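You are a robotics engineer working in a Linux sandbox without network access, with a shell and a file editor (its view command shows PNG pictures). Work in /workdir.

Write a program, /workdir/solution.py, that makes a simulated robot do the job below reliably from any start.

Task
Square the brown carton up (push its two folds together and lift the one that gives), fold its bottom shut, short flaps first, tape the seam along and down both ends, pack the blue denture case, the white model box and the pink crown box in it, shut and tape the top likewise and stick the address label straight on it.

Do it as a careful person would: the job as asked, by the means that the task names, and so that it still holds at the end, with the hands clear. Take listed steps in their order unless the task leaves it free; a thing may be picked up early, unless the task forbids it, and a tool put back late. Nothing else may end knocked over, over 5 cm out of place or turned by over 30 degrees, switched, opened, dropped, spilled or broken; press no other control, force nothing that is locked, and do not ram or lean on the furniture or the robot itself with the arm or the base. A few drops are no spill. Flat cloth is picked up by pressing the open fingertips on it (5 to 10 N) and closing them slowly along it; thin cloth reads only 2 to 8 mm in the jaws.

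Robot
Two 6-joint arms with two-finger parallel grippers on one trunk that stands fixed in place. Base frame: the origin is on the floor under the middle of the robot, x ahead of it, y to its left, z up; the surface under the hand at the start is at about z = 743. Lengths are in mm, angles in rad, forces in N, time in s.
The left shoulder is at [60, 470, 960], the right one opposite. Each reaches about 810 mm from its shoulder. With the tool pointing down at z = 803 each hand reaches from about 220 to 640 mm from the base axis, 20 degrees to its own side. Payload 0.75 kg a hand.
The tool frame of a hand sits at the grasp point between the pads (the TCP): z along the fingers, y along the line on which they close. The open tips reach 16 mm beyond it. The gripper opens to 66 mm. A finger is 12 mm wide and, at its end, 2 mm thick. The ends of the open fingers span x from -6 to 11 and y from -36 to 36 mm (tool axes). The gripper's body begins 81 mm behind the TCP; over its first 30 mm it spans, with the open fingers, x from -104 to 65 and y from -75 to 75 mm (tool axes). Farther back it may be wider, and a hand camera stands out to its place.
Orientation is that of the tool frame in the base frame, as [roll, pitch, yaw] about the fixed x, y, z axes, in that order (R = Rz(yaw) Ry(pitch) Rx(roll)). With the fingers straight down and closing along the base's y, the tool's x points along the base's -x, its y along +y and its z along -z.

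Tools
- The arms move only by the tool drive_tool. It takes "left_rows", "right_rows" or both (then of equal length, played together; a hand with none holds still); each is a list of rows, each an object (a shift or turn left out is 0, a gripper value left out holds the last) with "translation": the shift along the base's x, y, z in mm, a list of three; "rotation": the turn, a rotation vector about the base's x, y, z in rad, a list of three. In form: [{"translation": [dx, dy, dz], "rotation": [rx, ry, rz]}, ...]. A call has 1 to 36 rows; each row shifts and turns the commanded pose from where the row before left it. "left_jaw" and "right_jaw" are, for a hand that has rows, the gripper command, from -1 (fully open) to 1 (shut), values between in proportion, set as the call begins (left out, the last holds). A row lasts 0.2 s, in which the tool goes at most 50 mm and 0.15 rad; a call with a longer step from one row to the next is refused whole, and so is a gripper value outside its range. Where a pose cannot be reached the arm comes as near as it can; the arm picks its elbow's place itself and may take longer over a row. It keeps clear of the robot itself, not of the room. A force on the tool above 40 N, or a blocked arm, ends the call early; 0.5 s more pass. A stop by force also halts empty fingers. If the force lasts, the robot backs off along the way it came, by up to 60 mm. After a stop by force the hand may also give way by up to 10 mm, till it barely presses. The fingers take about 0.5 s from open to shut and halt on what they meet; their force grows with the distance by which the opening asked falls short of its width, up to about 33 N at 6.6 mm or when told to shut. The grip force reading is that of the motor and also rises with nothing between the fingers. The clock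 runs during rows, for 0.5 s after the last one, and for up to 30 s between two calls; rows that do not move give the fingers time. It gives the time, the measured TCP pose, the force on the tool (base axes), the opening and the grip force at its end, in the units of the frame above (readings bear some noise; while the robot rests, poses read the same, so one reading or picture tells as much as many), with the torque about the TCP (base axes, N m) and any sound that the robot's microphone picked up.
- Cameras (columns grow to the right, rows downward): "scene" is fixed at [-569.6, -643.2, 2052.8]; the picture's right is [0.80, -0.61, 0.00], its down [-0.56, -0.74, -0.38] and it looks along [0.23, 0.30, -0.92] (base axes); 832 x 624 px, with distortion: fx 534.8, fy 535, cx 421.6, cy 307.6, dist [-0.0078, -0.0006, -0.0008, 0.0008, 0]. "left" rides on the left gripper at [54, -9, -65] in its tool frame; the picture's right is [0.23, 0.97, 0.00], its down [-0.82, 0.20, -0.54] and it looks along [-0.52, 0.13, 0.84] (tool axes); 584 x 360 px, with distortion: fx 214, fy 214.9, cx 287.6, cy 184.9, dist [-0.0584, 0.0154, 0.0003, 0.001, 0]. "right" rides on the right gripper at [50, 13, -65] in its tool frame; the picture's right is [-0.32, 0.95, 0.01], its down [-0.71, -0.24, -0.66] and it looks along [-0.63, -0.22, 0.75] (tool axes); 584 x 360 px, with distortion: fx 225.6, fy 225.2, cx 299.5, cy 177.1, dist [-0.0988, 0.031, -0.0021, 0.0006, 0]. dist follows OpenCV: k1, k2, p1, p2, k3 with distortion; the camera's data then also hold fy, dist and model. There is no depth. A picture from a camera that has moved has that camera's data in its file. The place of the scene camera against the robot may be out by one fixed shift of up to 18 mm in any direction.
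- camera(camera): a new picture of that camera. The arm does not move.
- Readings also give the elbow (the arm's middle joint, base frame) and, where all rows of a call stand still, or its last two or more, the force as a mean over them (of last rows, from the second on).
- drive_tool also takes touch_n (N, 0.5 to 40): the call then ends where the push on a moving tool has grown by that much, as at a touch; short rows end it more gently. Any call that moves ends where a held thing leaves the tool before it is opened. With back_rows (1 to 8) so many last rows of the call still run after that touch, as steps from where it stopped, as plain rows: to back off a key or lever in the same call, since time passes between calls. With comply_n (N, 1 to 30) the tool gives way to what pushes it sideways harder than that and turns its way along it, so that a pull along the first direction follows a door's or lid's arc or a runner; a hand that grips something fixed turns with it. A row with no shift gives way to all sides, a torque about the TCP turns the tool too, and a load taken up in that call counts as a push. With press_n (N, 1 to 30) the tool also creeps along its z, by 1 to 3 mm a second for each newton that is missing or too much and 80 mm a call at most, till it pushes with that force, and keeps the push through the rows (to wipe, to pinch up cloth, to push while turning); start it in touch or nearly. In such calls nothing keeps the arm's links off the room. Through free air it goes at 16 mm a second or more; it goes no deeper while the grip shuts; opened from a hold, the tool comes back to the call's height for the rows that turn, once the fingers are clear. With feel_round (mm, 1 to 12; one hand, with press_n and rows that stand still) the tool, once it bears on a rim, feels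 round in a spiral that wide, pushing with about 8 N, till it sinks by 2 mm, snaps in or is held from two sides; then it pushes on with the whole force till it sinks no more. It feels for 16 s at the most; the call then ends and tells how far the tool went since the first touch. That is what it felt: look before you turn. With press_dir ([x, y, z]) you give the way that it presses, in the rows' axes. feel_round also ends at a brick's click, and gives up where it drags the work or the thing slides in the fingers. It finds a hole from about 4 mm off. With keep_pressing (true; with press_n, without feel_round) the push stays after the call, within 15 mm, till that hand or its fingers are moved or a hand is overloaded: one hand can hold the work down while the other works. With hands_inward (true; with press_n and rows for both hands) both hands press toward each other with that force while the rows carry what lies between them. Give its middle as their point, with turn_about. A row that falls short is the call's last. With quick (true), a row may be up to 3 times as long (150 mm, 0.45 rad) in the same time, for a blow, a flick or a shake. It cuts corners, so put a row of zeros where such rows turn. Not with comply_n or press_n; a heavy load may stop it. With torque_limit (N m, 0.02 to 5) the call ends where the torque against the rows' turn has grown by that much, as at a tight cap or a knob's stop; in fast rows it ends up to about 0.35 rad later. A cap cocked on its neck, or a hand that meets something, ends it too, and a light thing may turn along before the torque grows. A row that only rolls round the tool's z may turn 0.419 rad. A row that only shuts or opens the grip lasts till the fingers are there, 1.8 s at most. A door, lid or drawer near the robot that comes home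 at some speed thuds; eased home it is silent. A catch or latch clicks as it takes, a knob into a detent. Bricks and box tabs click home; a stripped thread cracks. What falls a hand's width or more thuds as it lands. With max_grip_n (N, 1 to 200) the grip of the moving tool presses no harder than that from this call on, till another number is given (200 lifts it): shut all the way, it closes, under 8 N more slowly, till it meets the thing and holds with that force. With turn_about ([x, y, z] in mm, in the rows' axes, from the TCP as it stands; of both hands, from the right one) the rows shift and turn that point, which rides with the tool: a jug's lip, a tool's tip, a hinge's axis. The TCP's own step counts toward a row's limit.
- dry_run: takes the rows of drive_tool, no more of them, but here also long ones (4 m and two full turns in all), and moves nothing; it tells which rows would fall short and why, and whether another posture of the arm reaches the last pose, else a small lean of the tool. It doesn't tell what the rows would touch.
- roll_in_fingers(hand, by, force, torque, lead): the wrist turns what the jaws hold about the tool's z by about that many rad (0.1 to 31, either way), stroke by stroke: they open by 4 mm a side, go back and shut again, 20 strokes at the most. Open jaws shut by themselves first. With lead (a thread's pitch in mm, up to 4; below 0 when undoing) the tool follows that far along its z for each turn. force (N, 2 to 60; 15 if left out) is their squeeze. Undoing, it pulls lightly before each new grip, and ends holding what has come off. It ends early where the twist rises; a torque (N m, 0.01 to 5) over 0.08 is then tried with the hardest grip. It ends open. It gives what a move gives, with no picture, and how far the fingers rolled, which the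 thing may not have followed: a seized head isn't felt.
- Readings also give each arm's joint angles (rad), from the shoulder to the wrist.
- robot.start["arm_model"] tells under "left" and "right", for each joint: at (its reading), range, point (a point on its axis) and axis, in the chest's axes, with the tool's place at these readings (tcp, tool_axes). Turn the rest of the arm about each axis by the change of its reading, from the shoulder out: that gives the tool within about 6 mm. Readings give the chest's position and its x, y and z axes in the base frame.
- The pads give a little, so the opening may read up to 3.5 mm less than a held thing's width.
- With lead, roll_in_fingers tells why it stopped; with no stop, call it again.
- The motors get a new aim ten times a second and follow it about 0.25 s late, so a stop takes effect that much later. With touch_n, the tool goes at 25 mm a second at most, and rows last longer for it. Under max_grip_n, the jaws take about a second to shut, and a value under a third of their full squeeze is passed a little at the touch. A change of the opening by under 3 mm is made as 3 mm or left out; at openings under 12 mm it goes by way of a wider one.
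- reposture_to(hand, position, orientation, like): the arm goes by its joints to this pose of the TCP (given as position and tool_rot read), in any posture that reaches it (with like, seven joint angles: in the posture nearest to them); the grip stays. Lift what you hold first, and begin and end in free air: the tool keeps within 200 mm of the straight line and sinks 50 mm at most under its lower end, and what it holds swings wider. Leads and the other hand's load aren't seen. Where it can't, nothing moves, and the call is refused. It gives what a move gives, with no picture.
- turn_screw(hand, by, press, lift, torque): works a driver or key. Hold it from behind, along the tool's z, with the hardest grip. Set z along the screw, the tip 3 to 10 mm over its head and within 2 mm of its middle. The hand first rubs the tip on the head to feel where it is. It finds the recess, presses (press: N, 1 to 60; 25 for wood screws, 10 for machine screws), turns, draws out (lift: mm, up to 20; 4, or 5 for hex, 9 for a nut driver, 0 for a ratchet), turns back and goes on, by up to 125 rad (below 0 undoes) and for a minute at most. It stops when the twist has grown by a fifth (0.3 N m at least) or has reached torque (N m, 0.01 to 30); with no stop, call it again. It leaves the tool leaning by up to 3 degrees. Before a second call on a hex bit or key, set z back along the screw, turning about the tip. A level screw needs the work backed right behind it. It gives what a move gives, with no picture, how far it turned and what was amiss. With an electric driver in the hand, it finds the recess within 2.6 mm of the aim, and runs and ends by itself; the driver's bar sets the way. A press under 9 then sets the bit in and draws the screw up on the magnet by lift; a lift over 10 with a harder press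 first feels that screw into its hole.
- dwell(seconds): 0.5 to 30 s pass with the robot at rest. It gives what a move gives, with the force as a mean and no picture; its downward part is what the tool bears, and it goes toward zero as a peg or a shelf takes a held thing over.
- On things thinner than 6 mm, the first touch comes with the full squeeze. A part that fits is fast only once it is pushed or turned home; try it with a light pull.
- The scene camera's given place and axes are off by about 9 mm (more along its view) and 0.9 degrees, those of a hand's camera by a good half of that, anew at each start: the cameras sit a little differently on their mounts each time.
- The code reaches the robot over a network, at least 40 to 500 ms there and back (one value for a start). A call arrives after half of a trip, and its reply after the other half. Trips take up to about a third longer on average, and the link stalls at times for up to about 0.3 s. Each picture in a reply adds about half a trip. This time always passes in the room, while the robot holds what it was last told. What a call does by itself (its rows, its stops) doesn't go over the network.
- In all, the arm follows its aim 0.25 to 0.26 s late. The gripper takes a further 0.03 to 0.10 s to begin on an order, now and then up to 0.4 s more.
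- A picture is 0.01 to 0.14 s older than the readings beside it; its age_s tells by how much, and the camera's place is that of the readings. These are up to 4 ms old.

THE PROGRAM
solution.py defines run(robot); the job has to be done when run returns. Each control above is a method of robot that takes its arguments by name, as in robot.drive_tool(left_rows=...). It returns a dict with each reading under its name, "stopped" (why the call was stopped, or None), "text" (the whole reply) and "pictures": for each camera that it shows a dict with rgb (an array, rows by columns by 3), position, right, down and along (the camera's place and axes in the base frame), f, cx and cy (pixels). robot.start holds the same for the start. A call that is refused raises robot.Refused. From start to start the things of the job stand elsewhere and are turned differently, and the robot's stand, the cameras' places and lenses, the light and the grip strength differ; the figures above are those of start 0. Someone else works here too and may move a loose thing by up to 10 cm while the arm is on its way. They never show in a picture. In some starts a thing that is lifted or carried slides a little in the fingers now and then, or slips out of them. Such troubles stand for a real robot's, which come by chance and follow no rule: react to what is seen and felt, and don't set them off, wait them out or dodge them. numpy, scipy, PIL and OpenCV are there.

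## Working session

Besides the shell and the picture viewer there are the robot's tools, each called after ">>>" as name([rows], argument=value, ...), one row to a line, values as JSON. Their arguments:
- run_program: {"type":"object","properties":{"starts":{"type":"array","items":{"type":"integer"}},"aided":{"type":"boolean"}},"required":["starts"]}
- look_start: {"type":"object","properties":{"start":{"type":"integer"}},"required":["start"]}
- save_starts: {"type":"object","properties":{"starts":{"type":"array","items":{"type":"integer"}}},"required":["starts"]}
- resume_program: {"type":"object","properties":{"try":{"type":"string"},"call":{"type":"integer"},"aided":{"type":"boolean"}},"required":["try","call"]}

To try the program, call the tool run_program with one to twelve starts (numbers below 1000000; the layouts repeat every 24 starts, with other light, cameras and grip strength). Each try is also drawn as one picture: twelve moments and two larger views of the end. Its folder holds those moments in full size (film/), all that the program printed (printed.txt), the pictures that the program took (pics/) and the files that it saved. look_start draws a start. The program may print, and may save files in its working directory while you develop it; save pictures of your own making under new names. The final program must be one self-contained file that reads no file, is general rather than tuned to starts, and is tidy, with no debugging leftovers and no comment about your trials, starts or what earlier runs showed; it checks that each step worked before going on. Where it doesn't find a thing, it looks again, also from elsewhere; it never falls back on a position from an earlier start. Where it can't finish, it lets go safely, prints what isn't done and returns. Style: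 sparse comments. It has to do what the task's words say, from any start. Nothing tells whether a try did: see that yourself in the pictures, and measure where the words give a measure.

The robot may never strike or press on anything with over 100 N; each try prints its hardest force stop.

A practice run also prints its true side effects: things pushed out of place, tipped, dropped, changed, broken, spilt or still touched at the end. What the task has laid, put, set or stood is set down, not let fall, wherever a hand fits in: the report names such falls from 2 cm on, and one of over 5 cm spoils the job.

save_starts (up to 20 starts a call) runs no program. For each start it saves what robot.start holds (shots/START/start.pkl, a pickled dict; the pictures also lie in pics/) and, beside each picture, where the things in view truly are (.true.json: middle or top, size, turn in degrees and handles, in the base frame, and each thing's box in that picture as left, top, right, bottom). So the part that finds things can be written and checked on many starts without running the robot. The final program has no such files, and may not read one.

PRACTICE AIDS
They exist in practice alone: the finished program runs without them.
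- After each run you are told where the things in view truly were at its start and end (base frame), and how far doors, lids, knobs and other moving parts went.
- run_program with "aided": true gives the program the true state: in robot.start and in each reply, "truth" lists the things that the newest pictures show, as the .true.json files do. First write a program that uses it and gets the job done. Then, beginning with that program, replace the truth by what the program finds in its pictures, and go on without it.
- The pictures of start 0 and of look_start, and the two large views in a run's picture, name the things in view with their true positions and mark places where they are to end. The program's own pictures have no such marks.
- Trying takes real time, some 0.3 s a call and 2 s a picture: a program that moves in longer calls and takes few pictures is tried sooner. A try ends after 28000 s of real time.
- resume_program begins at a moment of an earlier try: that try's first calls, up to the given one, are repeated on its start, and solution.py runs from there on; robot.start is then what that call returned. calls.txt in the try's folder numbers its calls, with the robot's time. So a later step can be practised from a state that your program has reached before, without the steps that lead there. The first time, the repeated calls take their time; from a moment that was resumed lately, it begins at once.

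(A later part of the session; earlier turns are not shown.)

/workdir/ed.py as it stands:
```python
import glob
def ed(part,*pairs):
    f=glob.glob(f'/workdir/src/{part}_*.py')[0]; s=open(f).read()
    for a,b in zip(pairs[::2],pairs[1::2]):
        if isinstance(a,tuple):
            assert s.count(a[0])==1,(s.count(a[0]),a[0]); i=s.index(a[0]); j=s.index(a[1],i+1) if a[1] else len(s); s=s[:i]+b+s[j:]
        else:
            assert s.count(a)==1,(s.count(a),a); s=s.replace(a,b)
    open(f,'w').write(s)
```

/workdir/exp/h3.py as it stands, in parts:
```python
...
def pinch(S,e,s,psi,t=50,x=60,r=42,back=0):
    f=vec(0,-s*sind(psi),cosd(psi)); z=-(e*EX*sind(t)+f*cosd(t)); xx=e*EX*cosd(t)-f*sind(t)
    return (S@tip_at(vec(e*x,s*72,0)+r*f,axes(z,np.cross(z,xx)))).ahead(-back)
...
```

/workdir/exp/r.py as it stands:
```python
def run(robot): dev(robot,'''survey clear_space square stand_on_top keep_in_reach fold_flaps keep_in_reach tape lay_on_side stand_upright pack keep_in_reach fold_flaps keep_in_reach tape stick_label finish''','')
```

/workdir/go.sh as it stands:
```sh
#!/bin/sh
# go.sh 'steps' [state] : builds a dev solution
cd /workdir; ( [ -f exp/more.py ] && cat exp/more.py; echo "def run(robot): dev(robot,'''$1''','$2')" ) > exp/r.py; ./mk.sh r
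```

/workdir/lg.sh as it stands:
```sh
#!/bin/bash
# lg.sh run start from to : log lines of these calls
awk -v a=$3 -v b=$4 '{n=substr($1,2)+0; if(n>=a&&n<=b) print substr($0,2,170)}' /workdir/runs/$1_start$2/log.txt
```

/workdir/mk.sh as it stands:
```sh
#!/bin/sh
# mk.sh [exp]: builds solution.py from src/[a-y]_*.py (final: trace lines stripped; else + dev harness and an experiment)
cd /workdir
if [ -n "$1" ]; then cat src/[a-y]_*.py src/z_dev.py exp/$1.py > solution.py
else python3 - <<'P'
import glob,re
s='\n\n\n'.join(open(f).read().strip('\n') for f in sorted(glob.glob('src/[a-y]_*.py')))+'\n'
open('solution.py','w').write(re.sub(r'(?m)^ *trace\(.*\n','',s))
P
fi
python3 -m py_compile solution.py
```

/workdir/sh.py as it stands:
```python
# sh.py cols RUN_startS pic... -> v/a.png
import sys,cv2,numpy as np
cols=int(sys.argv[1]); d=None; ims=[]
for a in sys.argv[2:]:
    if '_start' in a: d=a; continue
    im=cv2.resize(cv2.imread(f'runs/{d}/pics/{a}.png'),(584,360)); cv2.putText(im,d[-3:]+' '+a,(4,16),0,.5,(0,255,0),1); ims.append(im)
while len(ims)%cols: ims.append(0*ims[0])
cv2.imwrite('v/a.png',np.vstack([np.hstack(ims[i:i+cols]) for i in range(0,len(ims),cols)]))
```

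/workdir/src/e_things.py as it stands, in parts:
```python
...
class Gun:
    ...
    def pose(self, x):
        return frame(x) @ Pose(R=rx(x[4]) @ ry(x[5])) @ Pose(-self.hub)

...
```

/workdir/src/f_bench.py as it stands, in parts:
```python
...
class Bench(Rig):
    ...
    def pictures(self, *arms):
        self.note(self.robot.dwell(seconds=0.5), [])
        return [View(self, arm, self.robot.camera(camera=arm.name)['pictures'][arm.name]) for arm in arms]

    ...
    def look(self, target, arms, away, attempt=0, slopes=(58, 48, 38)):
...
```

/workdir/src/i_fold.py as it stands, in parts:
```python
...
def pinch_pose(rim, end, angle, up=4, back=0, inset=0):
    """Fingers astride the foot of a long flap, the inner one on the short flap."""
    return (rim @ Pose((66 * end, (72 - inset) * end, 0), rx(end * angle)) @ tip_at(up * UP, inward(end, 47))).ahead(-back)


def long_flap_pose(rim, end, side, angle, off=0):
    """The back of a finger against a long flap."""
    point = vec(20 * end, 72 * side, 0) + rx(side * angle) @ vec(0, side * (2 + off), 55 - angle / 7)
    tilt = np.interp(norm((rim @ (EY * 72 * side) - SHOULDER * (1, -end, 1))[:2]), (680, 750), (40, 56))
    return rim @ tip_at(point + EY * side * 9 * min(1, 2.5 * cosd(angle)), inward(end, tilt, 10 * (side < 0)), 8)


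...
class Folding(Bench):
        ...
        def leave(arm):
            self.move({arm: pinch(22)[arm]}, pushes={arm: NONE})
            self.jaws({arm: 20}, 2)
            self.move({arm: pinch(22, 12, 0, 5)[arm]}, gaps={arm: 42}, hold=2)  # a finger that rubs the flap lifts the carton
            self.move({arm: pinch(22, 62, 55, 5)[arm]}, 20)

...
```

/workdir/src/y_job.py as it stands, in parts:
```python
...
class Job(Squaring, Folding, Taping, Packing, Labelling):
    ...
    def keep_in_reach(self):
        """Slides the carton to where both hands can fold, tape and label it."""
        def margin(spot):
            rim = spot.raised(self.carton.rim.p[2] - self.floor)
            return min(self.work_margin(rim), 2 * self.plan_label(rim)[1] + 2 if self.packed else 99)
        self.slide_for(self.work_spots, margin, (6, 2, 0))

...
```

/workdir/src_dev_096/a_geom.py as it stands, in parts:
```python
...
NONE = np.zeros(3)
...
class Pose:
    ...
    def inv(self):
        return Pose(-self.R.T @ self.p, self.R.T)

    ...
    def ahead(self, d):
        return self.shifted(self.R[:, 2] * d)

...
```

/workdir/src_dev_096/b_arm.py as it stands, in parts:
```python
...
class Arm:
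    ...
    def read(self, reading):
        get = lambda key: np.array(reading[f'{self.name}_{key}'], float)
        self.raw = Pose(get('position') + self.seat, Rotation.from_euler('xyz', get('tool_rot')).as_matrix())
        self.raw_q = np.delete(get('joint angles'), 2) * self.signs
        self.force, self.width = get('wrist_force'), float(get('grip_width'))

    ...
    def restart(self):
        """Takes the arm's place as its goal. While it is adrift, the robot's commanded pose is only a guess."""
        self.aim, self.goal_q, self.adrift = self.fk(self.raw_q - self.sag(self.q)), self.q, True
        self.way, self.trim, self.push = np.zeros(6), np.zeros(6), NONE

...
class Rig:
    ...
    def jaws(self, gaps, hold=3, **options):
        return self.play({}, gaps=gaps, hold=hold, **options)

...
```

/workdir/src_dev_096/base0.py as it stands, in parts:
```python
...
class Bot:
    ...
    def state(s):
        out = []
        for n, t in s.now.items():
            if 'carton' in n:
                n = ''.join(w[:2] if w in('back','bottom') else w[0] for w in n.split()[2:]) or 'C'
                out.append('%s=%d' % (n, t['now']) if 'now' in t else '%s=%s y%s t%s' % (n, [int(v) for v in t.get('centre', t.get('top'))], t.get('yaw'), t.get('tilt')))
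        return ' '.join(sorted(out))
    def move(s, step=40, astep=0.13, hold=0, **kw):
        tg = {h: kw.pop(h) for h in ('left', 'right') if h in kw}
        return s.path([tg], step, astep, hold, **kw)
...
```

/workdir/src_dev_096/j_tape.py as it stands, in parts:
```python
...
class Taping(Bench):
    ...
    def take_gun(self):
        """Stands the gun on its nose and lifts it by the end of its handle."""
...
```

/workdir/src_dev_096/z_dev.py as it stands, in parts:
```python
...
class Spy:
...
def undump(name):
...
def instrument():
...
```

```bash
cd /workdir && cat > exp/q2.py <<'E'
def run(robot):
    global spy
    spy=Spy(robot,307); instrument()
    job,views,_=undump('/workdir/runs/099_start246/v280.pkl')
    rim=job.carton.rim; left,right=job.arms
    for a in job.arms: a.read(robot.start); a.restart(); a.gap=a.width; a.adrift=False
    right.gap=0
    def st(*a):
        job.pictures(*job.arms); print(*a,(rim.inv()@(right.pose@(2.5,0,16))).round(),right.width,spy.state())
    job.look(rim@(66,72,20),[left],260,0,(30,)); st('307')
    P=lambda *a: pinch_pose(rim,1,*a)
    job.move({right:P(22)},pushes={right:NONE}); st('22')
    job.jaws({right:20},2); st('j20')
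    job.move({right:P(22,12,0,5)},gaps={right:42},hold=2); st('j42')
    for t in (.25,.5,.75,1):
        job.move({right:P(22,12+50*t,55*t,5)},20); st(t)
E
./mk.sh q2
```

```text
(no output)
```

>>> resume_program(try="099_start246", call=307, aided=true)

```text
start 246: the program ran to its end; ended at 608 s after 34 calls; force stops 0; side effects: none; picture: runs/100_start246/film.png
truly, at the start (base frame, mm): brown carton middle [317.0, -238.0, 742.0], turned -106.0 degrees; blue denture case middle [317.0, -43.0, 761.0], turned 133.0 degrees; brown carton inside top [279.0, -227.0, 814.0], turned -106.0 degrees; white model box middle [461.0, -47.0, 762.0], turned -129.0 degrees; pink crown box middle [449.0, 48.0, 752.0], turned -76.0 degrees; address label middle [586.0, -42.0, 816.0], turned -101.0 degrees; brown carton front top flap middle [395.0, -261.0, 742.0], turned to 0.0 degrees (shut 90.0, open 0.0); brown carton back top flap middle [356.0, -395.0, 751.0], turned to 0.0 degrees (shut 90.0, open 0.0); brown carton left top flap middle [399.0, -231.0, 748.0], turned to 0.0 degrees (shut 90.0, open 0.0); brown carton left wall middle [325.0, -209.0, 748.0], turned to 2.0 degrees (shut 90.0, open 0.0); brown carton left bottom flap middle [251.0, -187.0, 748.0], turned to 0.0 degrees (shut 90.0, open 0.0); brown carton back wall middle [278.0, -372.0, 751.0], turned to 178.0 degrees (shut 90.0, open 0.0); brown carton front bottom flap middle [239.0, -215.0, 742.0], turned to 0.0 degrees (shut 90.0, open 0.0); new pink lower denture middle [488.0, 190.0, 751.0], turned -147.0 degrees; label feeder middle [612.0, -47.0, 778.0], turned -101.0 degrees; brown carton back bottom flap middle [200.0, -350.0, 751.0], turned to 0.0 degrees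 (shut 90.0, open 0.0)
truly, at the end (base frame, mm): brown carton middle [280.0, -165.0, 857.0], turned -89.0 degrees; blue denture case middle [587.0, -318.0, 761.0], turned -140.0 degrees; brown carton inside top [352.0, -163.0, 896.0], turned -89.0 degrees; white model box middle [584.0, -217.0, 762.0], turned -160.0 degrees; pink crown box middle [449.0, 48.0, 752.0], turned -76.0 degrees; address label middle [586.0, -42.0, 816.0], turned -101.0 degrees; brown carton back bottom flap middle [411.0, -159.0, 936.0], turned to 20.2 degrees (shut 90.0, open 0.0); brown carton right bottom flap middle [353.0, -228.0, 901.0], turned to 86.8 degrees (shut 90.0, open 0.0); brown carton left bottom flap middle [351.0, -96.0, 902.0], turned to 84.3 degrees (shut 90.0, open 0.0); brown carton front bottom flap middle [303.0, -165.0, 930.0], turned to 39.3 degrees (shut 90.0, open 0.0); brown carton right wall middle [355.0, -264.0, 857.0], turned to 90.9 degrees (shut 90.0, open 0.0); brown carton back wall middle [424.0, -159.0, 857.0], turned to 89.1 degrees (shut 90.0, open 0.0); brown carton left wall middle [349.0, -60.0, 857.0], turned to 90.9 degrees (shut 90.0, open 0.0); brown carton right top flap middle [355.0, -264.0, 779.0], turned to -0.0 degrees (shut 90.0, open 0.0); brown carton back top flap middle [424.0, -159.0, 776.0], turned to -0.2 degrees (shut 90.0, open 0.0); brown carton left top flap middle [349.0, -60.0, 779.0], turned to -0.0 degrees (shut 90.0, open 0.0)
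truly, parts that move: brown carton front top flap turns from 90 (shut) to 0 (open) degrees: 0 at the start, -1.4 to 2.6 on the way, 1.1 at the end; brown carton back top flap turns from 90 (shut) to 0 (open) degrees: 0 at the start, -2.7 to 1.8 on the way, -0.2 at the end; brown carton left top flap turns from 90 (shut) to 0 (open) degrees: 0 at the start, 0 to 0 on the way, -0 at the end; brown carton left wall turns from 90 (shut) to 0 (open) degrees: 2 at the start, 2 to 135 on the way, 90.9 at the end; brown carton left bottom flap turns from 90 (shut) to 0 (open) degrees: 0 at the start, 0 to 114 on the way, 84.3 at the end; brown carton back wall turns from 90 (shut) to 0 (open) degrees: 178 at the start, 45 to 178 on the way, 89.1 at the end; brown carton front bottom flap turns from 90 (shut) to 0 (open) degrees: 0 at the start, -0.1 to 87.4 on the way, 39.3 at the end; brown carton back bottom flap turns from 90 (shut) to 0 (open) degrees: 0 at the start, -0.3 to 44.4 on the way, 20.2 at the end
307 [77. 70.  3.] 4.3 C=[314, -150, 857] y-87 t90 fb=43 kb=44 lb=88 lw=92 rb=91
22 [66. 72.  4.] 2.8 C=[311, -137, 857] y-86 t90 fb=40 kb=23 lb=84 lw=90 rb=86
j20 [65. 70.  2.] 19.2 C=[302, -140, 857] y-85 t90 fb=40 kb=23 lb=84 lw=90 rb=95
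j42 [65. 58.  7.] 41.9 C=[284, -134, 857] y-89 t90 fb=40 kb=23 kt=-2 lb=84 lw=90 rb=93
0.25 [73. 46. 21.] 42.2 C=[275, -145, 860] y-89 t88 fb=40 kb=21 lb=84 lw=91 rb=87
0.5 [83. 38. 42.] 42.2 C=[280, -165, 857] y-89 t90 fb=39 kb=20 lb=84 lw=90 rb=86
0.75 [93. 31. 63.] 42.2 C=[280, -165, 857] y-89 t90 fb=39 kb=20 lb=84 lw=90 rb=86
1 [105.  23.  82.] 42.2 C=[280, -165, 857] y-89 t90 fb=39 kb=20 lb=84 lw=90 rb=86
```

```bash
cd /workdir && cat > exp/q2.py <<'E'
def run(robot):
    global spy
    R,N,V='099_start246',307,280
    spy=Spy(robot,N); instrument()
    job,views,_=undump('/workdir/runs/%s/v%d.pkl'%(R,V))
    rim=job.carton.rim; left,right=job.arms
    for a in job.arms: a.read(robot.start); a.restart(); a.gap=a.width; a.adrift=False
    right.gap=0
    def st(*a):
        job.pictures(*job.arms); print(*a,(rim.inv()@(right.pose@(2.5,0,16))).round(),right.width,spy.state())
    job.look(rim@(66,72,20),[left],260,0,(30,)); st('307')
    P=lambda *a: pinch_pose(rim,1,*a)
    job.move({right:P(22,12)},pushes={right:NONE}); st('22')
    job.jaws({right:20},2); st('j20')
    for t in (.25,.5,.75,1):
        job.move({right:P(22,12+88*t,10*t)},20); st(t)
E
./mk.sh q2; grep -n "leave:1663 R\|see carton" runs/099_start246/log.txt | cut -c1-60 | sed -n 1,60p | grep -B1 leave;  ./lg.sh 097 245 840 879 | cut -c1-120 | grep -v shove | tail -14
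```

```text
148:#280 > see carton 382 -147 740 -83 1 58 62 -1 0 0.59 
176:#308 leave:1663 R tip 67,73,4 lag -1,-3,0 push 0,0,0 F -
--
534:#707 > see carton 386 -164 741 -87 0 56 61 -0 2 0.67 
560:#733 leave:1663 R tip 67,73,3 lag -1,-2,1 push 0,0,0 F 0
856 start_long_flaps:1669 L tip -66,-68,1 lag -0,-1,1 push 0,0,-4 F -6,-6,5 w4 R tip 65,66,1 lag 1,3,1 push 0,0,-4 F 0,-
857 start_long_flaps:1673 L tip -66,-69,3 lag -0,-1,1 push 0,0,0 F 7,6,-2 w3
858 start_long_flaps:1674 L tip -65,-73,3 lag -1,2,1 push 0,0,0 F -2,-3,1 w19
859 start_long_flaps:1675 L tip -74,-34,98 lag 0,2,1 push 0,0,0 F -0,-1,-5 w20
860 start_long_flaps:1676 L tip -16,-77,61 lag 0,1,-3 push 0,0,0 F -11,-6,0 w14
869 start_long_flaps:1680 L tip -70,-69,123 lag -2,1,-3 push 0,0,0 F 10,4,-1 w14
870 start_long_flaps:1681 R tip 66,69,3 lag -0,1,0 push 0,0,0 F -0,-8,2 w3
871 start_long_flaps:1682 R tip 67,71,6 lag -1,-1,-2 push 0,0,0 F 0,1,3 w19
872 start_long_flaps:1683 R tip 75,33,93 lag -1,-1,6 push 0,0,0 F -2,8,-5 w20
873 look:1280 L tip -151,-70,179 lag 0,-4,-1 push 0,0,0 F 1,0,-3 w66
874 look:1280 R tip 75,121,221 lag -1,0,-2 push 0,0,0 F 0,2,-2 w66
875 look:1280 R tip 113,115,249 lag -2,0,-1 push 0,0,0 F 1,1,-4 w66
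876 look:1280 R tip 74,-99,209 lag -2,1,-1 push 0,0,0 F 0,0,-4 w66
879 > see carton 429 -173 748 -93 -1 85 89 41 21 0.63 
```

>>> resume_program(try="099_start246", call=307, aided=true)

```text
start 246: the program ran to its end; ended at 605 s after 30 calls; force stops 0; side effects: none; picture: runs/101_start246/film.png
truly, at the start (base frame, mm): brown carton middle [317.0, -238.0, 742.0], turned -106.0 degrees; blue denture case middle [317.0, -43.0, 761.0], turned 133.0 degrees; brown carton inside top [279.0, -227.0, 814.0], turned -106.0 degrees; white model box middle [461.0, -47.0, 762.0], turned -129.0 degrees; pink crown box middle [449.0, 48.0, 752.0], turned -76.0 degrees; address label middle [586.0, -42.0, 816.0], turned -101.0 degrees; brown carton front top flap middle [395.0, -261.0, 742.0], turned to 0.0 degrees (shut 90.0, open 0.0); brown carton back top flap middle [356.0, -395.0, 751.0], turned to 0.0 degrees (shut 90.0, open 0.0); brown carton left top flap middle [399.0, -231.0, 748.0], turned to 0.0 degrees (shut 90.0, open 0.0); brown carton left wall middle [325.0, -209.0, 748.0], turned to 2.0 degrees (shut 90.0, open 0.0); brown carton left bottom flap middle [251.0, -187.0, 748.0], turned to 0.0 degrees (shut 90.0, open 0.0); brown carton back wall middle [278.0, -372.0, 751.0], turned to 178.0 degrees (shut 90.0, open 0.0); brown carton front bottom flap middle [239.0, -215.0, 742.0], turned to 0.0 degrees (shut 90.0, open 0.0); new pink lower denture middle [488.0, 190.0, 751.0], turned -147.0 degrees; label feeder middle [612.0, -47.0, 778.0], turned -101.0 degrees; brown carton back bottom flap middle [200.0, -350.0, 751.0], turned to 0.0 degrees (shut 90.0, open 0.0)
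truly, at the end (base frame, mm): brown carton middle [293.0, -182.0, 857.0], turned -87.0 degrees; blue denture case middle [587.0, -318.0, 761.0], turned -140.0 degrees; brown carton inside top [365.0, -179.0, 896.0], turned -87.0 degrees; white model box middle [584.0, -217.0, 762.0], turned -160.0 degrees; pink crown box middle [449.0, 48.0, 752.0], turned -76.0 degrees; address label middle [586.0, -42.0, 816.0], turned -101.0 degrees; brown carton back bottom flap middle [425.0, -174.0, 936.0], turned to 19.1 degrees (shut 90.0, open 0.0); brown carton right bottom flap middle [368.0, -244.0, 901.0], turned to 86.6 degrees (shut 90.0, open 0.0); brown carton front bottom flap middle [316.0, -181.0, 930.0], turned to 39.4 degrees (shut 90.0, open 0.0); brown carton left bottom flap middle [363.0, -111.0, 902.0], turned to 84.5 degrees (shut 90.0, open 0.0); brown carton back wall middle [437.0, -173.0, 857.0], turned to 89.2 degrees (shut 90.0, open 0.0); brown carton right wall middle [370.0, -279.0, 857.0], turned to 90.8 degrees (shut 90.0, open 0.0); brown carton left wall middle [360.0, -76.0, 857.0], turned to 90.8 degrees (shut 90.0, open 0.0); brown carton back top flap middle [437.0, -173.0, 776.0], turned to -0.5 degrees (shut 90.0, open 0.0); brown carton right top flap middle [370.0, -279.0, 779.0], turned to 0.0 degrees (shut 90.0, open 0.0); brown carton left top flap middle [360.0, -76.0, 779.0], turned to -0.0 degrees (shut 90.0, open 0.0)
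truly, parts that move: brown carton front top flap turns from 90 (shut) to 0 (open) degrees: 0 at the start, -0.8 to 0.7 on the way, 0.7 at the end; brown carton back top flap turns from 90 (shut) to 0 (open) degrees: 0 at the start, -0.9 to 0.9 on the way, -0.5 at the end; brown carton left top flap turns from 90 (shut) to 0 (open) degrees: 0 at the start, 0 to 0 on the way, -0 at the end; brown carton left wall turns from 90 (shut) to 0 (open) degrees: 2 at the start, 2 to 92.5 on the way, 90.8 at the end; brown carton left bottom flap turns from 90 (shut) to 0 (open) degrees: 0 at the start, 0 to 88.5 on the way, 84.5 at the end; brown carton back wall turns from 90 (shut) to 0 (open) degrees: 178 at the start, 87.5 to 178 on the way, 89.2 at the end; brown carton front bottom flap turns from 90 (shut) to 0 (open) degrees: 0 at the start, 0 to 43.2 on the way, 39.4 at the end; brown carton back bottom flap turns from 90 (shut) to 0 (open) degrees: 0 at the start, 0 to 44.4 on the way, 19.1 at the end
307 [77. 70.  3.] 4.3 C=[314, -150, 857] y-87 t90 fb=43 kb=44 lb=88 lw=92 rb=91
22 [65. 65.  5.] 3.1 C=[304, -136, 857] y-86 t90 fb=39 kb=22 lb=85 lw=90 rb=86
j20 [65. 65.  5.] 19.5 C=[298, -136, 857] y-87 t90 fb=39 kb=22 lb=84 lw=90 rb=89
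0.25 [66. 52. 22.] 20.1 C=[290, -141, 859] y-87 t85 fb=39 kb=20 lb=84 lw=90 rb=86
0.5 [68. 43. 45.] 20.1 C=[283, -155, 869] y-85 t83 fb=39 kb=19 lb=84 lw=90 rb=86
0.75 [69. 32. 66.] 20.1 C=[293, -182, 857] y-87 t90 fb=39 kb=19 lb=84 lw=90 rb=86
1 [71. 25. 91.] 20.1 C=[293, -182, 857] y-87 t90 fb=39 kb=19 lb=84 lw=90 rb=86
```

```bash
cd /workdir && ls runs/101_start246/pics | tr '\n' ' '; python3 sh.py 3 101_start246 $(ls runs/101_start246/pics | grep png | sed 's/.png//' | grep left | tail -6) $(ls runs/101_start246/pics | grep png | sed 's/.png//' | grep right | tail -6)
```

```text
354_left.json 354_left.png 356_left.json 356_left.png 357_right.json 357_right.png 360_left.json 360_left.png 361_right.json 361_right.png 364_left.json 364_left.png 365_right.json 365_right.png 368_left.json 368_left.png 369_right.json 369_right.png 372_left.json 372_left.png 373_right.json 373_right.png 376_left.json 376_left.png 377_right.json 377_right.png 380_left.json 380_left.png 381_right.json 381_right.png 
```

View /workdir/v/a.png

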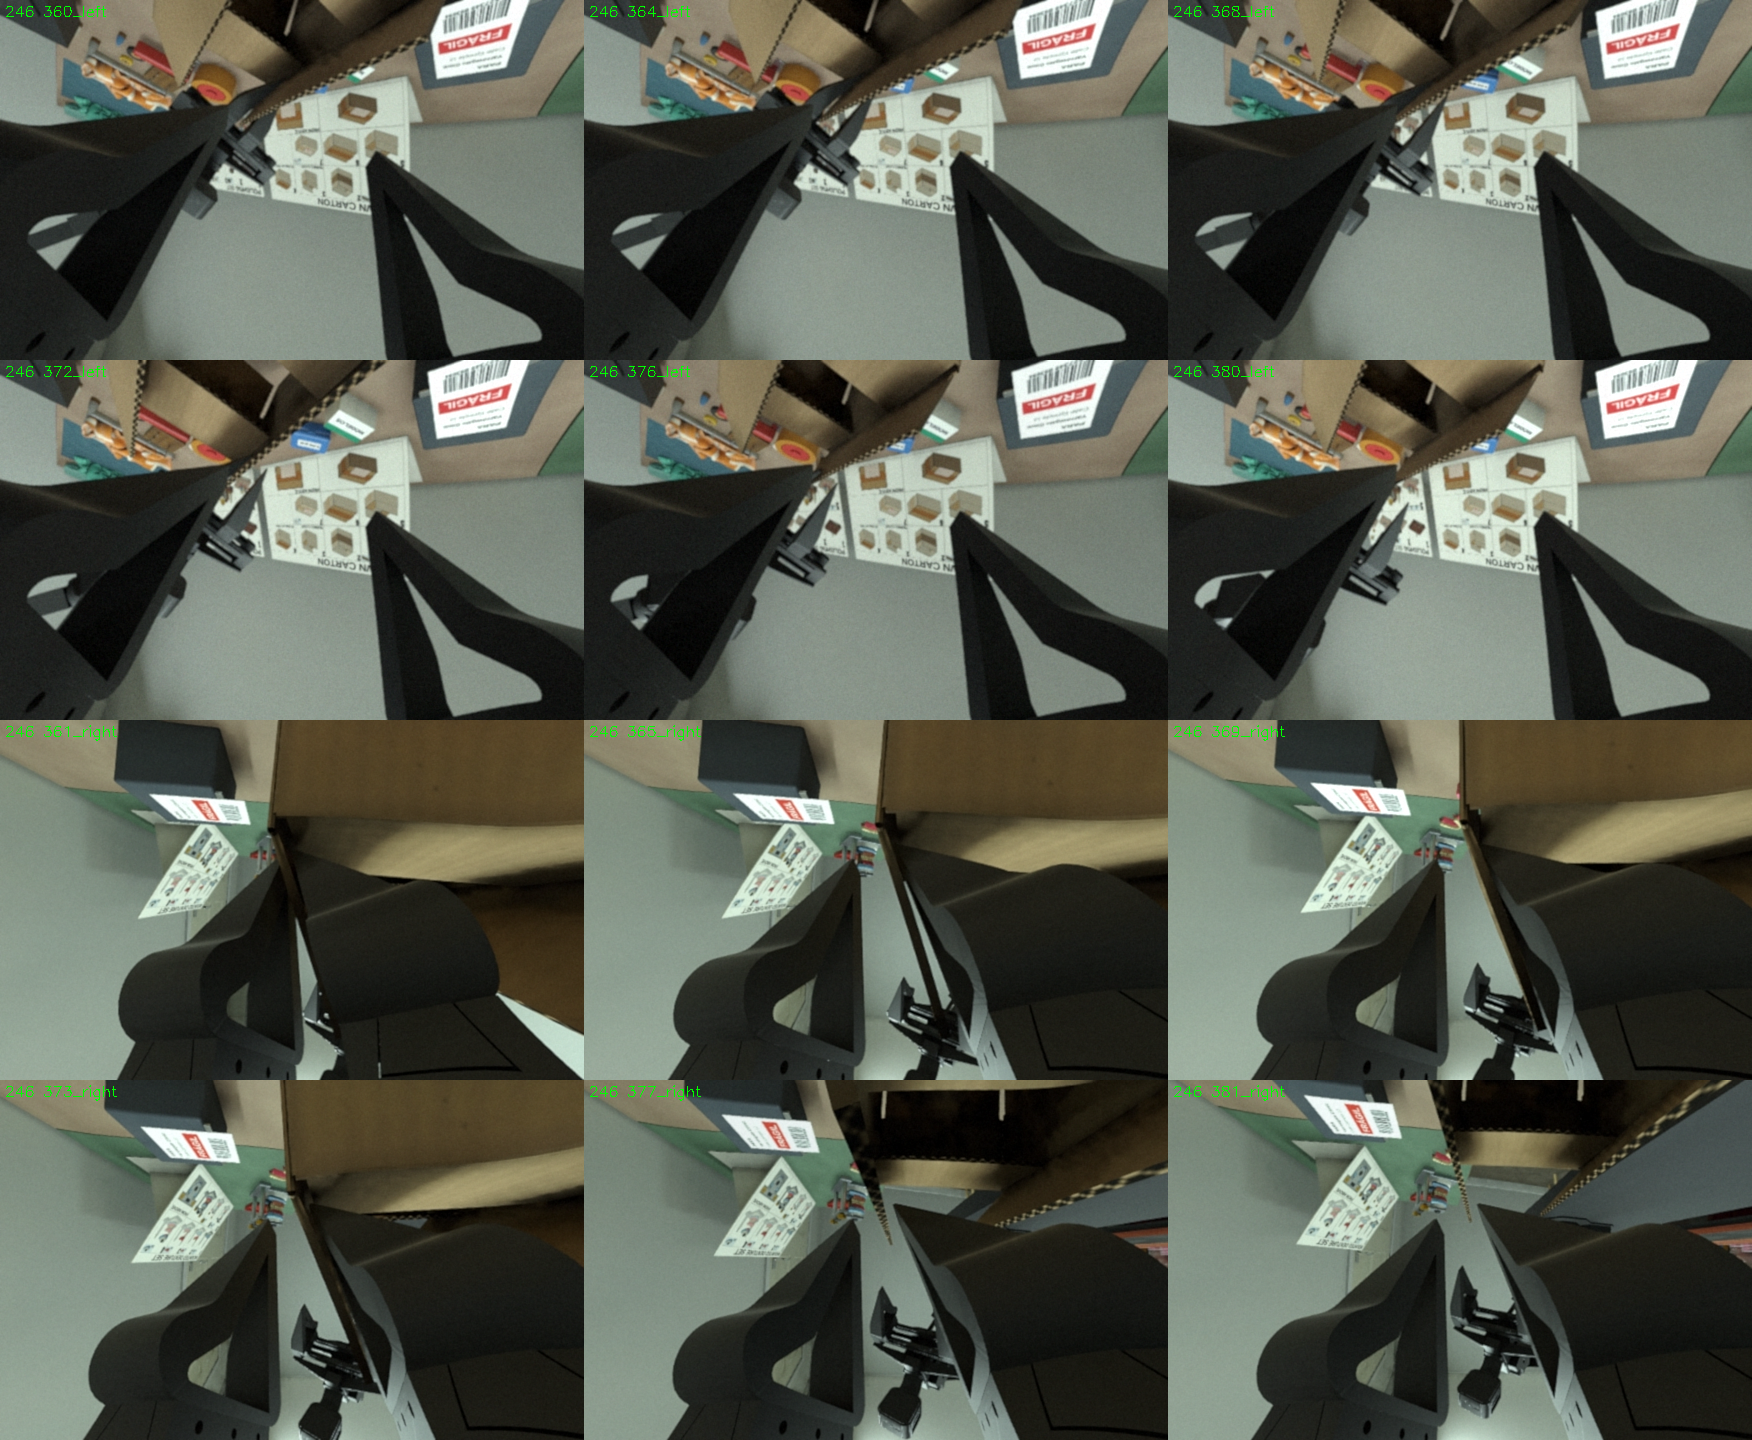

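```bash
cd /workdir && export OMP_NUM_THREADS=1 && python3 - <<'E'
from ed import ed
ed('i',"""            self.move({arm: pinch(22, 12, 0, 5)[arm]}, gaps={arm: 42}, hold=2)  # a finger that rubs the flap lifts the carton
            self.move({arm: pinch(22, 62, 55, 5)[arm]}, 20)
""","""            self.move({arm: pinch(22, 100, 10)[arm]}, 20)
""",
"""        self.move({left: [long_flap_pose(rim, -1, -1, 50, 20).ahead(-back) for back in (0, 90)]}, 12, pushes={left: NONE})
        leave(right)
""","""        leave(right)  # while the left hand still presses, or the carton follows the fingers
        self.move({left: [long_flap_pose(rim, -1, -1, 50, 20).ahead(-back) for back in (0, 90)]}, 12, pushes={left: NONE})
""")
ed('y',"""    def finish(self):
""","""    def take_gun(self):
        self.keep_in_reach()
        super().take_gun()

    def finish(self):
""",
"('tape the bottom', job.keep_in_reach, job.tape)","('tape the bottom', job.tape)",
"('tape the top', job.keep_in_reach, job.tape)","('tape the top', job.tape)")
E
echo "survey clear_space square stand_on_top keep_in_reach fold_flaps tape lay_on_side stand_upright pack keep_in_reach fold_flaps tape stick_label" > ALL
./go.sh 'fold_flaps' 099_start246/260
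```

```text
(no output)
```

>>> resume_program(try="099_start246", call=260, aided=true)

```text
start 246: the program ran to its end; ended at 621 s after 70 calls; force stops 0; side effects: none; picture: runs/102_start246/film.png
truly, at the start (base frame, mm): brown carton middle [317.0, -238.0, 742.0], turned -106.0 degrees; blue denture case middle [317.0, -43.0, 761.0], turned 133.0 degrees; brown carton inside top [279.0, -227.0, 814.0], turned -106.0 degrees; white model box middle [461.0, -47.0, 762.0], turned -129.0 degrees; pink crown box middle [449.0, 48.0, 752.0], turned -76.0 degrees; address label middle [586.0, -42.0, 816.0], turned -101.0 degrees; brown carton front top flap middle [395.0, -261.0, 742.0], turned to 0.0 degrees (shut 90.0, open 0.0); brown carton back top flap middle [356.0, -395.0, 751.0], turned to 0.0 degrees (shut 90.0, open 0.0); brown carton left top flap middle [399.0, -231.0, 748.0], turned to 0.0 degrees (shut 90.0, open 0.0); brown carton left wall middle [325.0, -209.0, 748.0], turned to 2.0 degrees (shut 90.0, open 0.0); brown carton left bottom flap middle [251.0, -187.0, 748.0], turned to 0.0 degrees (shut 90.0, open 0.0); brown carton back wall middle [278.0, -372.0, 751.0], turned to 178.0 degrees (shut 90.0, open 0.0); brown carton front bottom flap middle [239.0, -215.0, 742.0], turned to 0.0 degrees (shut 90.0, open 0.0); new pink lower denture middle [488.0, 190.0, 751.0], turned -147.0 degrees; label feeder middle [612.0, -47.0, 778.0], turned -101.0 degrees; brown carton back bottom flap middle [200.0, -350.0, 751.0], turned to 0.0 degrees (shut 90.0, open 0.0)
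truly, at the end (base frame, mm): brown carton middle [295.0, -139.0, 857.0], turned -90.0 degrees; blue denture case middle [587.0, -318.0, 761.0], turned -140.0 degrees; white model box middle [584.0, -217.0, 762.0], turned -160.0 degrees; pink crown box middle [449.0, 48.0, 752.0], turned -76.0 degrees; address label middle [586.0, -42.0, 816.0], turned -101.0 degrees; brown carton front bottom flap middle [322.0, -139.0, 925.0], turned to 50.1 degrees (shut 90.0, open 0.0); brown carton left bottom flap middle [367.0, -72.0, 901.0], turned to 86.4 degrees (shut 90.0, open 0.0); brown carton right bottom flap middle [367.0, -204.0, 900.0], turned to 87.0 degrees (shut 90.0, open 0.0); brown carton back bottom flap middle [414.0, -138.0, 928.0], turned to 43.6 degrees (shut 90.0, open 0.0); brown carton left wall middle [366.0, -36.0, 857.0], turned to 90.3 degrees (shut 90.0, open 0.0); brown carton right wall middle [367.0, -240.0, 857.0], turned to 90.3 degrees (shut 90.0, open 0.0); brown carton back wall middle [438.0, -138.0, 857.0], turned to 89.7 degrees (shut 90.0, open 0.0); brown carton left top flap middle [366.0, -36.0, 779.0], turned to 0.0 degrees (shut 90.0, open 0.0); brown carton right top flap middle [367.0, -240.0, 779.0], turned to -0.0 degrees (shut 90.0, open 0.0); brown carton front top flap middle [296.0, -139.0, 776.0], turned to 1.7 degrees (shut 90.0, open 0.0); brown carton back top flap middle [438.0, -138.0, 776.0], turned to -0.0 degrees (shut 90.0, open 0.0)
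truly, parts that move: brown carton front top flap turns from 90 (shut) to 0 (open) degrees: 0 at the start, -1.2 to 4 on the way, 1.7 at the end; brown carton back top flap turns from 90 (shut) to 0 (open) degrees: 0 at the start, -2.3 to 1.9 on the way, -0 at the end; brown carton left top flap turns from 90 (shut) to 0 (open) degrees: 0 at the start, 0 to 0 on the way, 0 at the end; brown carton left wall turns from 90 (shut) to 0 (open) degrees: 2 at the start, 2 to 135 on the way, 90.3 at the end; brown carton left bottom flap turns from 90 (shut) to 0 (open) degrees: 0 at the start, 0 to 112.8 on the way, 86.4 at the end; brown carton back wall turns from 90 (shut) to 0 (open) degrees: 178 at the start, 45 to 178 on the way, 89.7 at the end; brown carton front bottom flap turns from 90 (shut) to 0 (open) degrees: 0 at the start, 0 to 90.3 on the way, 50.1 at the end; brown carton back bottom flap turns from 90 (shut) to 0 (open) degrees: 0 at the start, -0.2 to 89.8 on the way, 43.6 at the end
```

```bash
cd /workdir && ./lg.sh 102 246 279 332 | cut -c1-150 | grep "see\|leave\|start_long.*:168"; cat src/k_pack.py
```

```text
280 > see carton 382 -145 740 -83 1 58 62 -1 1 0.60 C=[306, -148, 857] y-83 t90 lb=57 lw=89 rb=58
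295 leave:1663 L tip -69,-65,5 lag 3,-5,-1 push 0,0,0 F 12,5,-4 w3
296 leave:1664 L tip -68,-71,7 lag 2,0,-4 push 0,0,0 F 3,2,-3 w20
297 leave:1665 L tip -73,-31,103 lag -1,-1,-4 push 0,0,0 F -0,-0,-4 w20
298 start_long_flaps:1680 L tip -18,-76,66 lag 2,0,-9 push 0,0,0 F -11,-4,-1 w14
303 leave:1663 R tip 64,70,3 lag 2,0,1 push 0,0,0 F 0,-8,3 w3
304 leave:1664 R tip 65,72,4 lag 1,-2,0 push 0,0,0 F -0,-5,4 w20
305 leave:1665 R tip 74,30,95 lag -1,2,4 push 0,0,0 F -1,-0,-4 w20
306 start_long_flaps:1685 L tip -74,-67,126 lag 1,-1,-6 push 0,0,0 F 11,3,1 w14
313 > see carton 380 -145 740 -86 -1 87 87 48 24 0.58 C=[305, -147, 857] y-86 t90 fb=49 kb=23 lb=85 lw=91 rb=87
330 > see carton 370 -144 740 -90 -0 86 87 49 45 0.52 C=[295, -139, 857] y-90 t90 fb=50 kb=43 lb=86 lw=90 rb=87

# ---------------------------------------------------------------- packing

SLOT, LEAN, DEPTH = 39, 13, 16


def entry_y(tilt):
    """How far past the carton's middle the fingertips must be for the hand's camera to clear the long flap."""
    return 107 * sind(tilt) + 63 * cosd(tilt) - 62


def box_grip(size, heading, pitch):
    """The hand on a box, in the box's frame."""
    length = size[heading % 180 // 90]
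    ahead = np.clip(entry_y(pitch) + length / 2 - 58, 0, length / 2 - 15) if pitch < 35 else 16 - length / 3
    return Pose(R=rz(heading)) @ tip_at((ahead, 0, max(size[2] - DEPTH, 11)), pointing(pitch))


def picking_way(hand):
    return [hand.ahead(-60).raised(50), hand.ahead(-50).raised(15), hand.ahead(-18).raised(12), hand]


def edging_way(hand, width, side):
    """For a box nearly as wide as the jaws: one finger goes down first and nudges it clear of the other."""
    across, tip = side * hand.R[:, 1], Pose(hand @ (2.5, side * OPEN / 2, 16))
    leaning = tip @ Pose(R=Rotation.from_rotvec(rad(16) * np.cross(UP, across)).as_matrix()) @ tip.inv() @ hand
    return [pose.shifted(across * (out - (OPEN - width) / 2) + UP * up)
            for pose, out, up in ((leaning, 8, 28), (leaning, 8, 7), (leaning, -1, 7), (hand, -3, 3), (hand, -3, 0))]


def box_load(size, grip):
    return carried(grip.inv(), np.column_stack([CORNERS * (size / 2 - 8) + UP * size[2] / 2, np.full(8, 12)]))


def box_width(size, grip):
    return abs(grip.R[:, 1]) @ size


class Packing(Turning):
    def __init__(self, robot):
        super().__init__(robot)
        self.packed, self.in_hand = {}, None

    def packing_spots(self):
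        def suiting(arm, reach):
            def cost(placed, yaw):
                gaps = [norm(placed(rim_points(104, 74)) - box.x[:3], axis=-1).min(1) for box in self.unpacked()]
                return (self.room_cost(placed, yaw, 5) + ((distance(arm, placed(NONE)[:, 0]) - reach) / 14) ** 2
                        + sum(beyond(-gap, -100, 20) for gap in gaps))
            return (spot for spot in self.spots(cost, YAWS[::2]) if distance(arm, spot.p) < 585)
        return itertools.chain(itertools.islice(suiting(self.left, 565), 12), suiting(self.right, 415))

    def unpacked(self):
        return [box for box in self.boxes if box not in self.packed]

    def packing_way(self, box, arm, grip, slot, side):
        """The hand's way down between the flaps. The small box goes onto the low one."""
        base, low = frame(self.carton.x), self.boxes[0]
        tilt = np.clip(deg(np.arccos(-grip.R[2, 2])), 14, 28)
        x, support = SLOT * slot, 2 * BOARD
        if box is self.boxes[2]:
            x = np.clip(self.packed[low][0], -SLOT, SLOT) if low in self.packed else x
            support += low.x[6]
        y = side * entry_y(tilt)
        pose = lambda x, y, z, lean: tip_at((x, y, z), ry(-lean) @ pointing(tilt, 90 * side))
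        corners = (pose(0, 0, 0, LEAN * slot) @ grip.inv() @ Block(Pose(UP * box.x[6] / 2), box.x[4:])).corners
        z, middle = max(support - corners[:, 2].min() - 2, 59 - tilt), -corners[:, 1].mean()
        stops = ((10 * arm.side, middle, 218, 22 * arm.side), (10 * arm.side, middle, 170, 16 * arm.side),
                 (8 * arm.side, y + 3 * side, 130, 8 * arm.side), (14 * slot, y + 3 * side, z + 42, 2 * slot),
                 (x, y + 2 * side, z + 24, LEAN * slot), (x, y, z, LEAN * slot))
        return [base @ pose(*stop) for stop in stops]

    def grips(self, box, pitches):
        return [box_grip(box.x[4:], heading, pitch) for pitch in pitches for heading in range(0, 360, 90 if box.x[4] < 55 else 180)]

    def picking_margin(self, box, spot, arm, grip):
        load, arm.load, gap = arm.load, box_load(box.x[4:], grip), min(box_width(box.x[4:], grip) + 20, OPEN)
        margin = self.margin({arm: picking_way(spot @ grip)}, box.name, 'table', gap=gap)
        arm.load = load
        return min(margin, arm.plan([spot @ grip], self.things['table'], gap)[0] + 5)

    def plan_packing(self, box, spot):
        """The arm, grip, slot and side that get the box from the spot into the carton, and their margin."""
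        taken = [np.sign(self.packed[other][0]) for other in self.boxes[:2] if other in self.packed]
        slots = (taken + [1])[:1] if box is self.boxes[2] else [slot for slot in (-1, 1) if slot not in taken]

        def entry(arm, grip):
            return choose(itertools.product(slots, (1, -1)),
                          lambda how: self.margin({arm: self.packing_way(box, arm, grip, *how)}, 'carton'))

        (arm, grip), margin = choose(
            ((arm, grip) for grip in self.grips(box, (22, 16, 28, 10, 34, 3)) for arm in self.arms),
            (lambda option: self.picking_margin(box, spot, *option), lambda option: entry(*option)[1]))
        return (arm, grip, *entry(arm, grip)[0]), margin

    def plan_fetching(self, box):
        """The arms and grips with which the box can be picked up at all, the best first."""
        options = [(min(self.picking_margin(box, frame(box.x), arm, grip), 8) - 5 * (grip.R[2, 2] > -0.8), arm, grip)
                   for grip in self.grips(box, (10, 0, 22, 33, -12, 45, 55, 65)) for arm in self.arms]
        return sorted(options, key=lambda option: -option[0])

    def fetching_margin(self, box, carton):
        """The best margin for picking the box up if the carton were those blocks."""
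        carton, self.things['carton'] = self.things['carton'], carton
        margin = self.plan_fetching(box)[0][0]
        self.things['carton'] = carton
        return margin

    def pick_up(self, box, arm, grip):
        way = lambda: picking_way(frame(box.x) @ grip)
        self.reach({arm: way()}, OPEN)
        for stop in (1, 2):
            self.move({arm: way()[stop]}, 20)
            self.settle(arm, within=(3, 1)[stop - 1])
            self.confirm(box, arm)
        down, width = way()[3:], box_width(box.x[4:], grip)
        if width > OPEN - 12:
            ways = (edging_way(down[0], width, side) for side in (1, -1))
            edging, margin = choose(ways, (lambda poses: 100 * arm.room(arm.ik(poses[0], arm.goal_q)) + 2,
                                           lambda poses: self.margin({arm: poses}, box.name, 'table')), 12)
            down = edging if margin > 0 else down
        elif width < OPEN - 24:
            self.jaws({arm: width + 20}, 1)
        for pose in down:
            self.move({arm: pose}, 6, hold=1)
            if arm.lag[2] < -7:
                raise Failed(f'a finger has landed on the {box.name}')
            self.settle(arm, within=2.5, tries=1)
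        self.jaws({arm: 0}, 6, max_grip_n=15)
        trace('picked', box.name, arm.name, box.x[4:].round(), arm.width, len(down))
        if abs(arm.width - width) > 6:
            self.jaws({arm: OPEN})
            raise Failed(f'the fingers have missed the {box.name}')
        del self.things[box.name]
        arm.load, arm.least_width, self.in_hand = box_load(box.x[4:], grip), 15, (box, arm, grip)
        self.move({arm: way()[2::-1]}, 15)

    def set_down(self, way):
        """Carries the box along the way, lets go and comes back."""
        box, arm, grip = self.in_hand
        self.reach({arm: way})
        for part in (way[:1], way[1:-3], way[-3:-1]):
            self.move({arm: part}, 14)
            if norm(arm.lag) > 12:
                self.move({arm: way[0]}, 14)
                raise Failed(f'the {box.name} is held up on its way down')
            self.settle(arm, within=2, tries=2)
        self.move({arm: way[-1]}, 4, hold=1)
        lies = arm.pose @ grip.inv()
        box.x = changed(box.x, range(4), (*lies.p, lies.yaw))
        self.in_hand = None
        arm.unload()
        self.jaws({arm: min(arm.width + 14, OPEN)}, max_grip_n=200)
        self.move({arm: way[-2::-1]}, 12)

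    def set_on_table(self, spot):
        box, _, grip = self.in_hand
        self.set_down(picking_way((spot @ grip).raised(-1)))
        self.put(box, changed(box.x, 2, self.floor))

    def bring_near(self, box):
        slid = lambda spot: self.carton.blocks(changed(self.carton.x, range(4), (*spot.p, spot.yaw)))
        if self.fetching_margin(box, []) > self.plan_fetching(box)[0][0] + 3:
            self.slide_for(self.packing_spots, lambda spot: 3 * self.fetching_margin(box, slid(spot)), (0,))
        packer = self.left if distance(self.left, self.carton.x[:3]) < 595 else self.right
        self.move_box(box, packer, self.things['carton'], lambda spot: self.plan_packing(box, spot)[1])

    def move_box(self, box, taker, keep_off, later):
        """Moves a box to a free spot on the table, within the taker's reach and with a margin for what comes later."""
        def cost(placed, yaw):
            outline = placed(rim_points(*box.x[4:6] / 2))
            far = [distance(arm, placed(NONE)[:, 0]) for arm in (options[0][0], taker)]
            return (beyond(np.max(far, axis=0), 540, 50) + beyond(-self.table_room(outline).min(1), -15, 5)
                    + beyond(-self.elbow_room(outline, box.name).min(1), -25, 8) + norm(outline.mean(1) - box.x[:3], axis=1) / 1500
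                    + beyond(-clearance(np.insert(placed(UP * 50), 3, 0, -1), keep_off), -110, 20))

        options = sorted(self.plan_fetching(box), key=lambda option: (option[1] is not taker) - option[0])
        if options[0][0] < -10:
            raise Failed(f'the {box.name} is out of reach')
        options = [option[1:] for option in options[:6] if option[0] >= min(options[0][0] - 2, 5)]
        carrier = lambda spot: choose(options, lambda option: self.picking_margin(box, spot, *option))
        spots = (spot for spot in self.spots(cost, range(0, 360, 20), 25) if self.table_room(spot.p[None])[0] > 25)
        spot, _ = choose(spots, (lambda s: carrier(s)[1], lambda s: mendable(later(s))), 8, 150)
        arm, grip = carrier(spot)[0]
        trace('pack', 'relay', box.name[:5], arm.name, round(deg(np.arccos(-grip.R[2, 2]))), spot.p[:2], round(_))
        self.station(self.other(arm))
        self.pick_up(box, arm, grip)
        self.set_on_table(spot)
        self.locate(box, [arm])

    def look_inside(self, box):
        """Notes the box as packed if it is seen to lie in the carton."""
        base, views = frame(self.carton.x), []
        peeks = lambda arm, side: [base @ tip_at((x, 8 * side, 150), ry(-16 * arm.side) @ pointing(0, 90 * side)) for x in (-20, 20)]
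        arms = sorted(self.arms, key=lambda arm: norm(arm.pose.p - base.p))
        (arm, side), _ = choose(itertools.product(arms, (1, -1)), lambda o: self.margin({o[0]: peeks(*o)}, 'carton'))
        self.station(self.other(arm))
        for pose in peeks(arm, side):
            self.reach({arm: [pose]}, OPEN)
            views += self.pictures(arm)
        for support in [0] + [other.x[6] for other in self.packed if box is self.boxes[2]]:
            x, share = box.find(views, (base.p - 110, base.p + 110), self.floor + 7 + support)
            place = base.inv() @ x[:3]
            trace('inside', box.name, place.round(), round(share, 2))
            if share > SURE and (abs(place[:2]) < (85, 60)).all():
                self.packed[box] = place
                break
        self.lift(70, arm)

    def put_back(self, box):
        if self.in_hand and self.in_hand[0] is box and len(self.in_hand[1].load):
            self.attempt(lambda: self.set_on_table(frame(box.x)))

    def recover(self, box):
        """Puts back a box that is still in the hand, or finds out where it has got to."""
        self.put_back(box)
        self.in_hand = None
        self.locate_carton()
        if box.name not in self.things:
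            box.tumbled = True
            if not self.carton.lying:
                self.look_inside(box)
        if box not in self.packed:
            self.search(box)

    def pack_box(self, box, arm, grip, slot, side):
        self.locate_carton()
        self.station(self.other(arm))
        self.pick_up(box, arm, grip)
        self.set_down(self.packing_way(box, arm, grip, slot, side))
        self.look_inside(box)
        if box not in self.packed:
            raise Failed(f'the {box.name} is not to be seen in the carton')

    def pack(self):
        moved = []
        for _ in range(14):
            if not (ready := self.unpacked()):
                return
            if ready[1:] and (ready[0] is self.boxes[0] or self.plan_fetching(ready[0])[0][0] >= 4):
                del ready[-1]
            (box, (plan, _)), margin = choose(((b, self.plan_packing(b, frame(b.x))) for b in ready),
                                              lambda o: o[1][1] + 6 * moved.count(o[0]), 4)
            trace('pack', box.name[:5], plan[0].name, round(deg(np.arccos(-plan[1].R[2, 2]))), *plan[2:], round(margin))
            if margin < 4:
                box = choose(ready, lambda b: self.plan_fetching(b)[0][0], 4)[0]
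                moved.append(box)
            if not self.attempt(lambda: self.pack_box(box, *plan) if margin >= 4 else self.bring_near(box)):
                self.recover(box)
        raise Failed('the boxes do not get into the carton')
```

```bash
cd /workdir && export OMP_NUM_THREADS=1 && ./go.sh "$(cat ALL) finish" && python3 mc.py 2 226 2>&1 | tail -5; ./go.sh "$(cat ALL) finish"
```

```text
2 226 1248s cpu 22 sl 3
```

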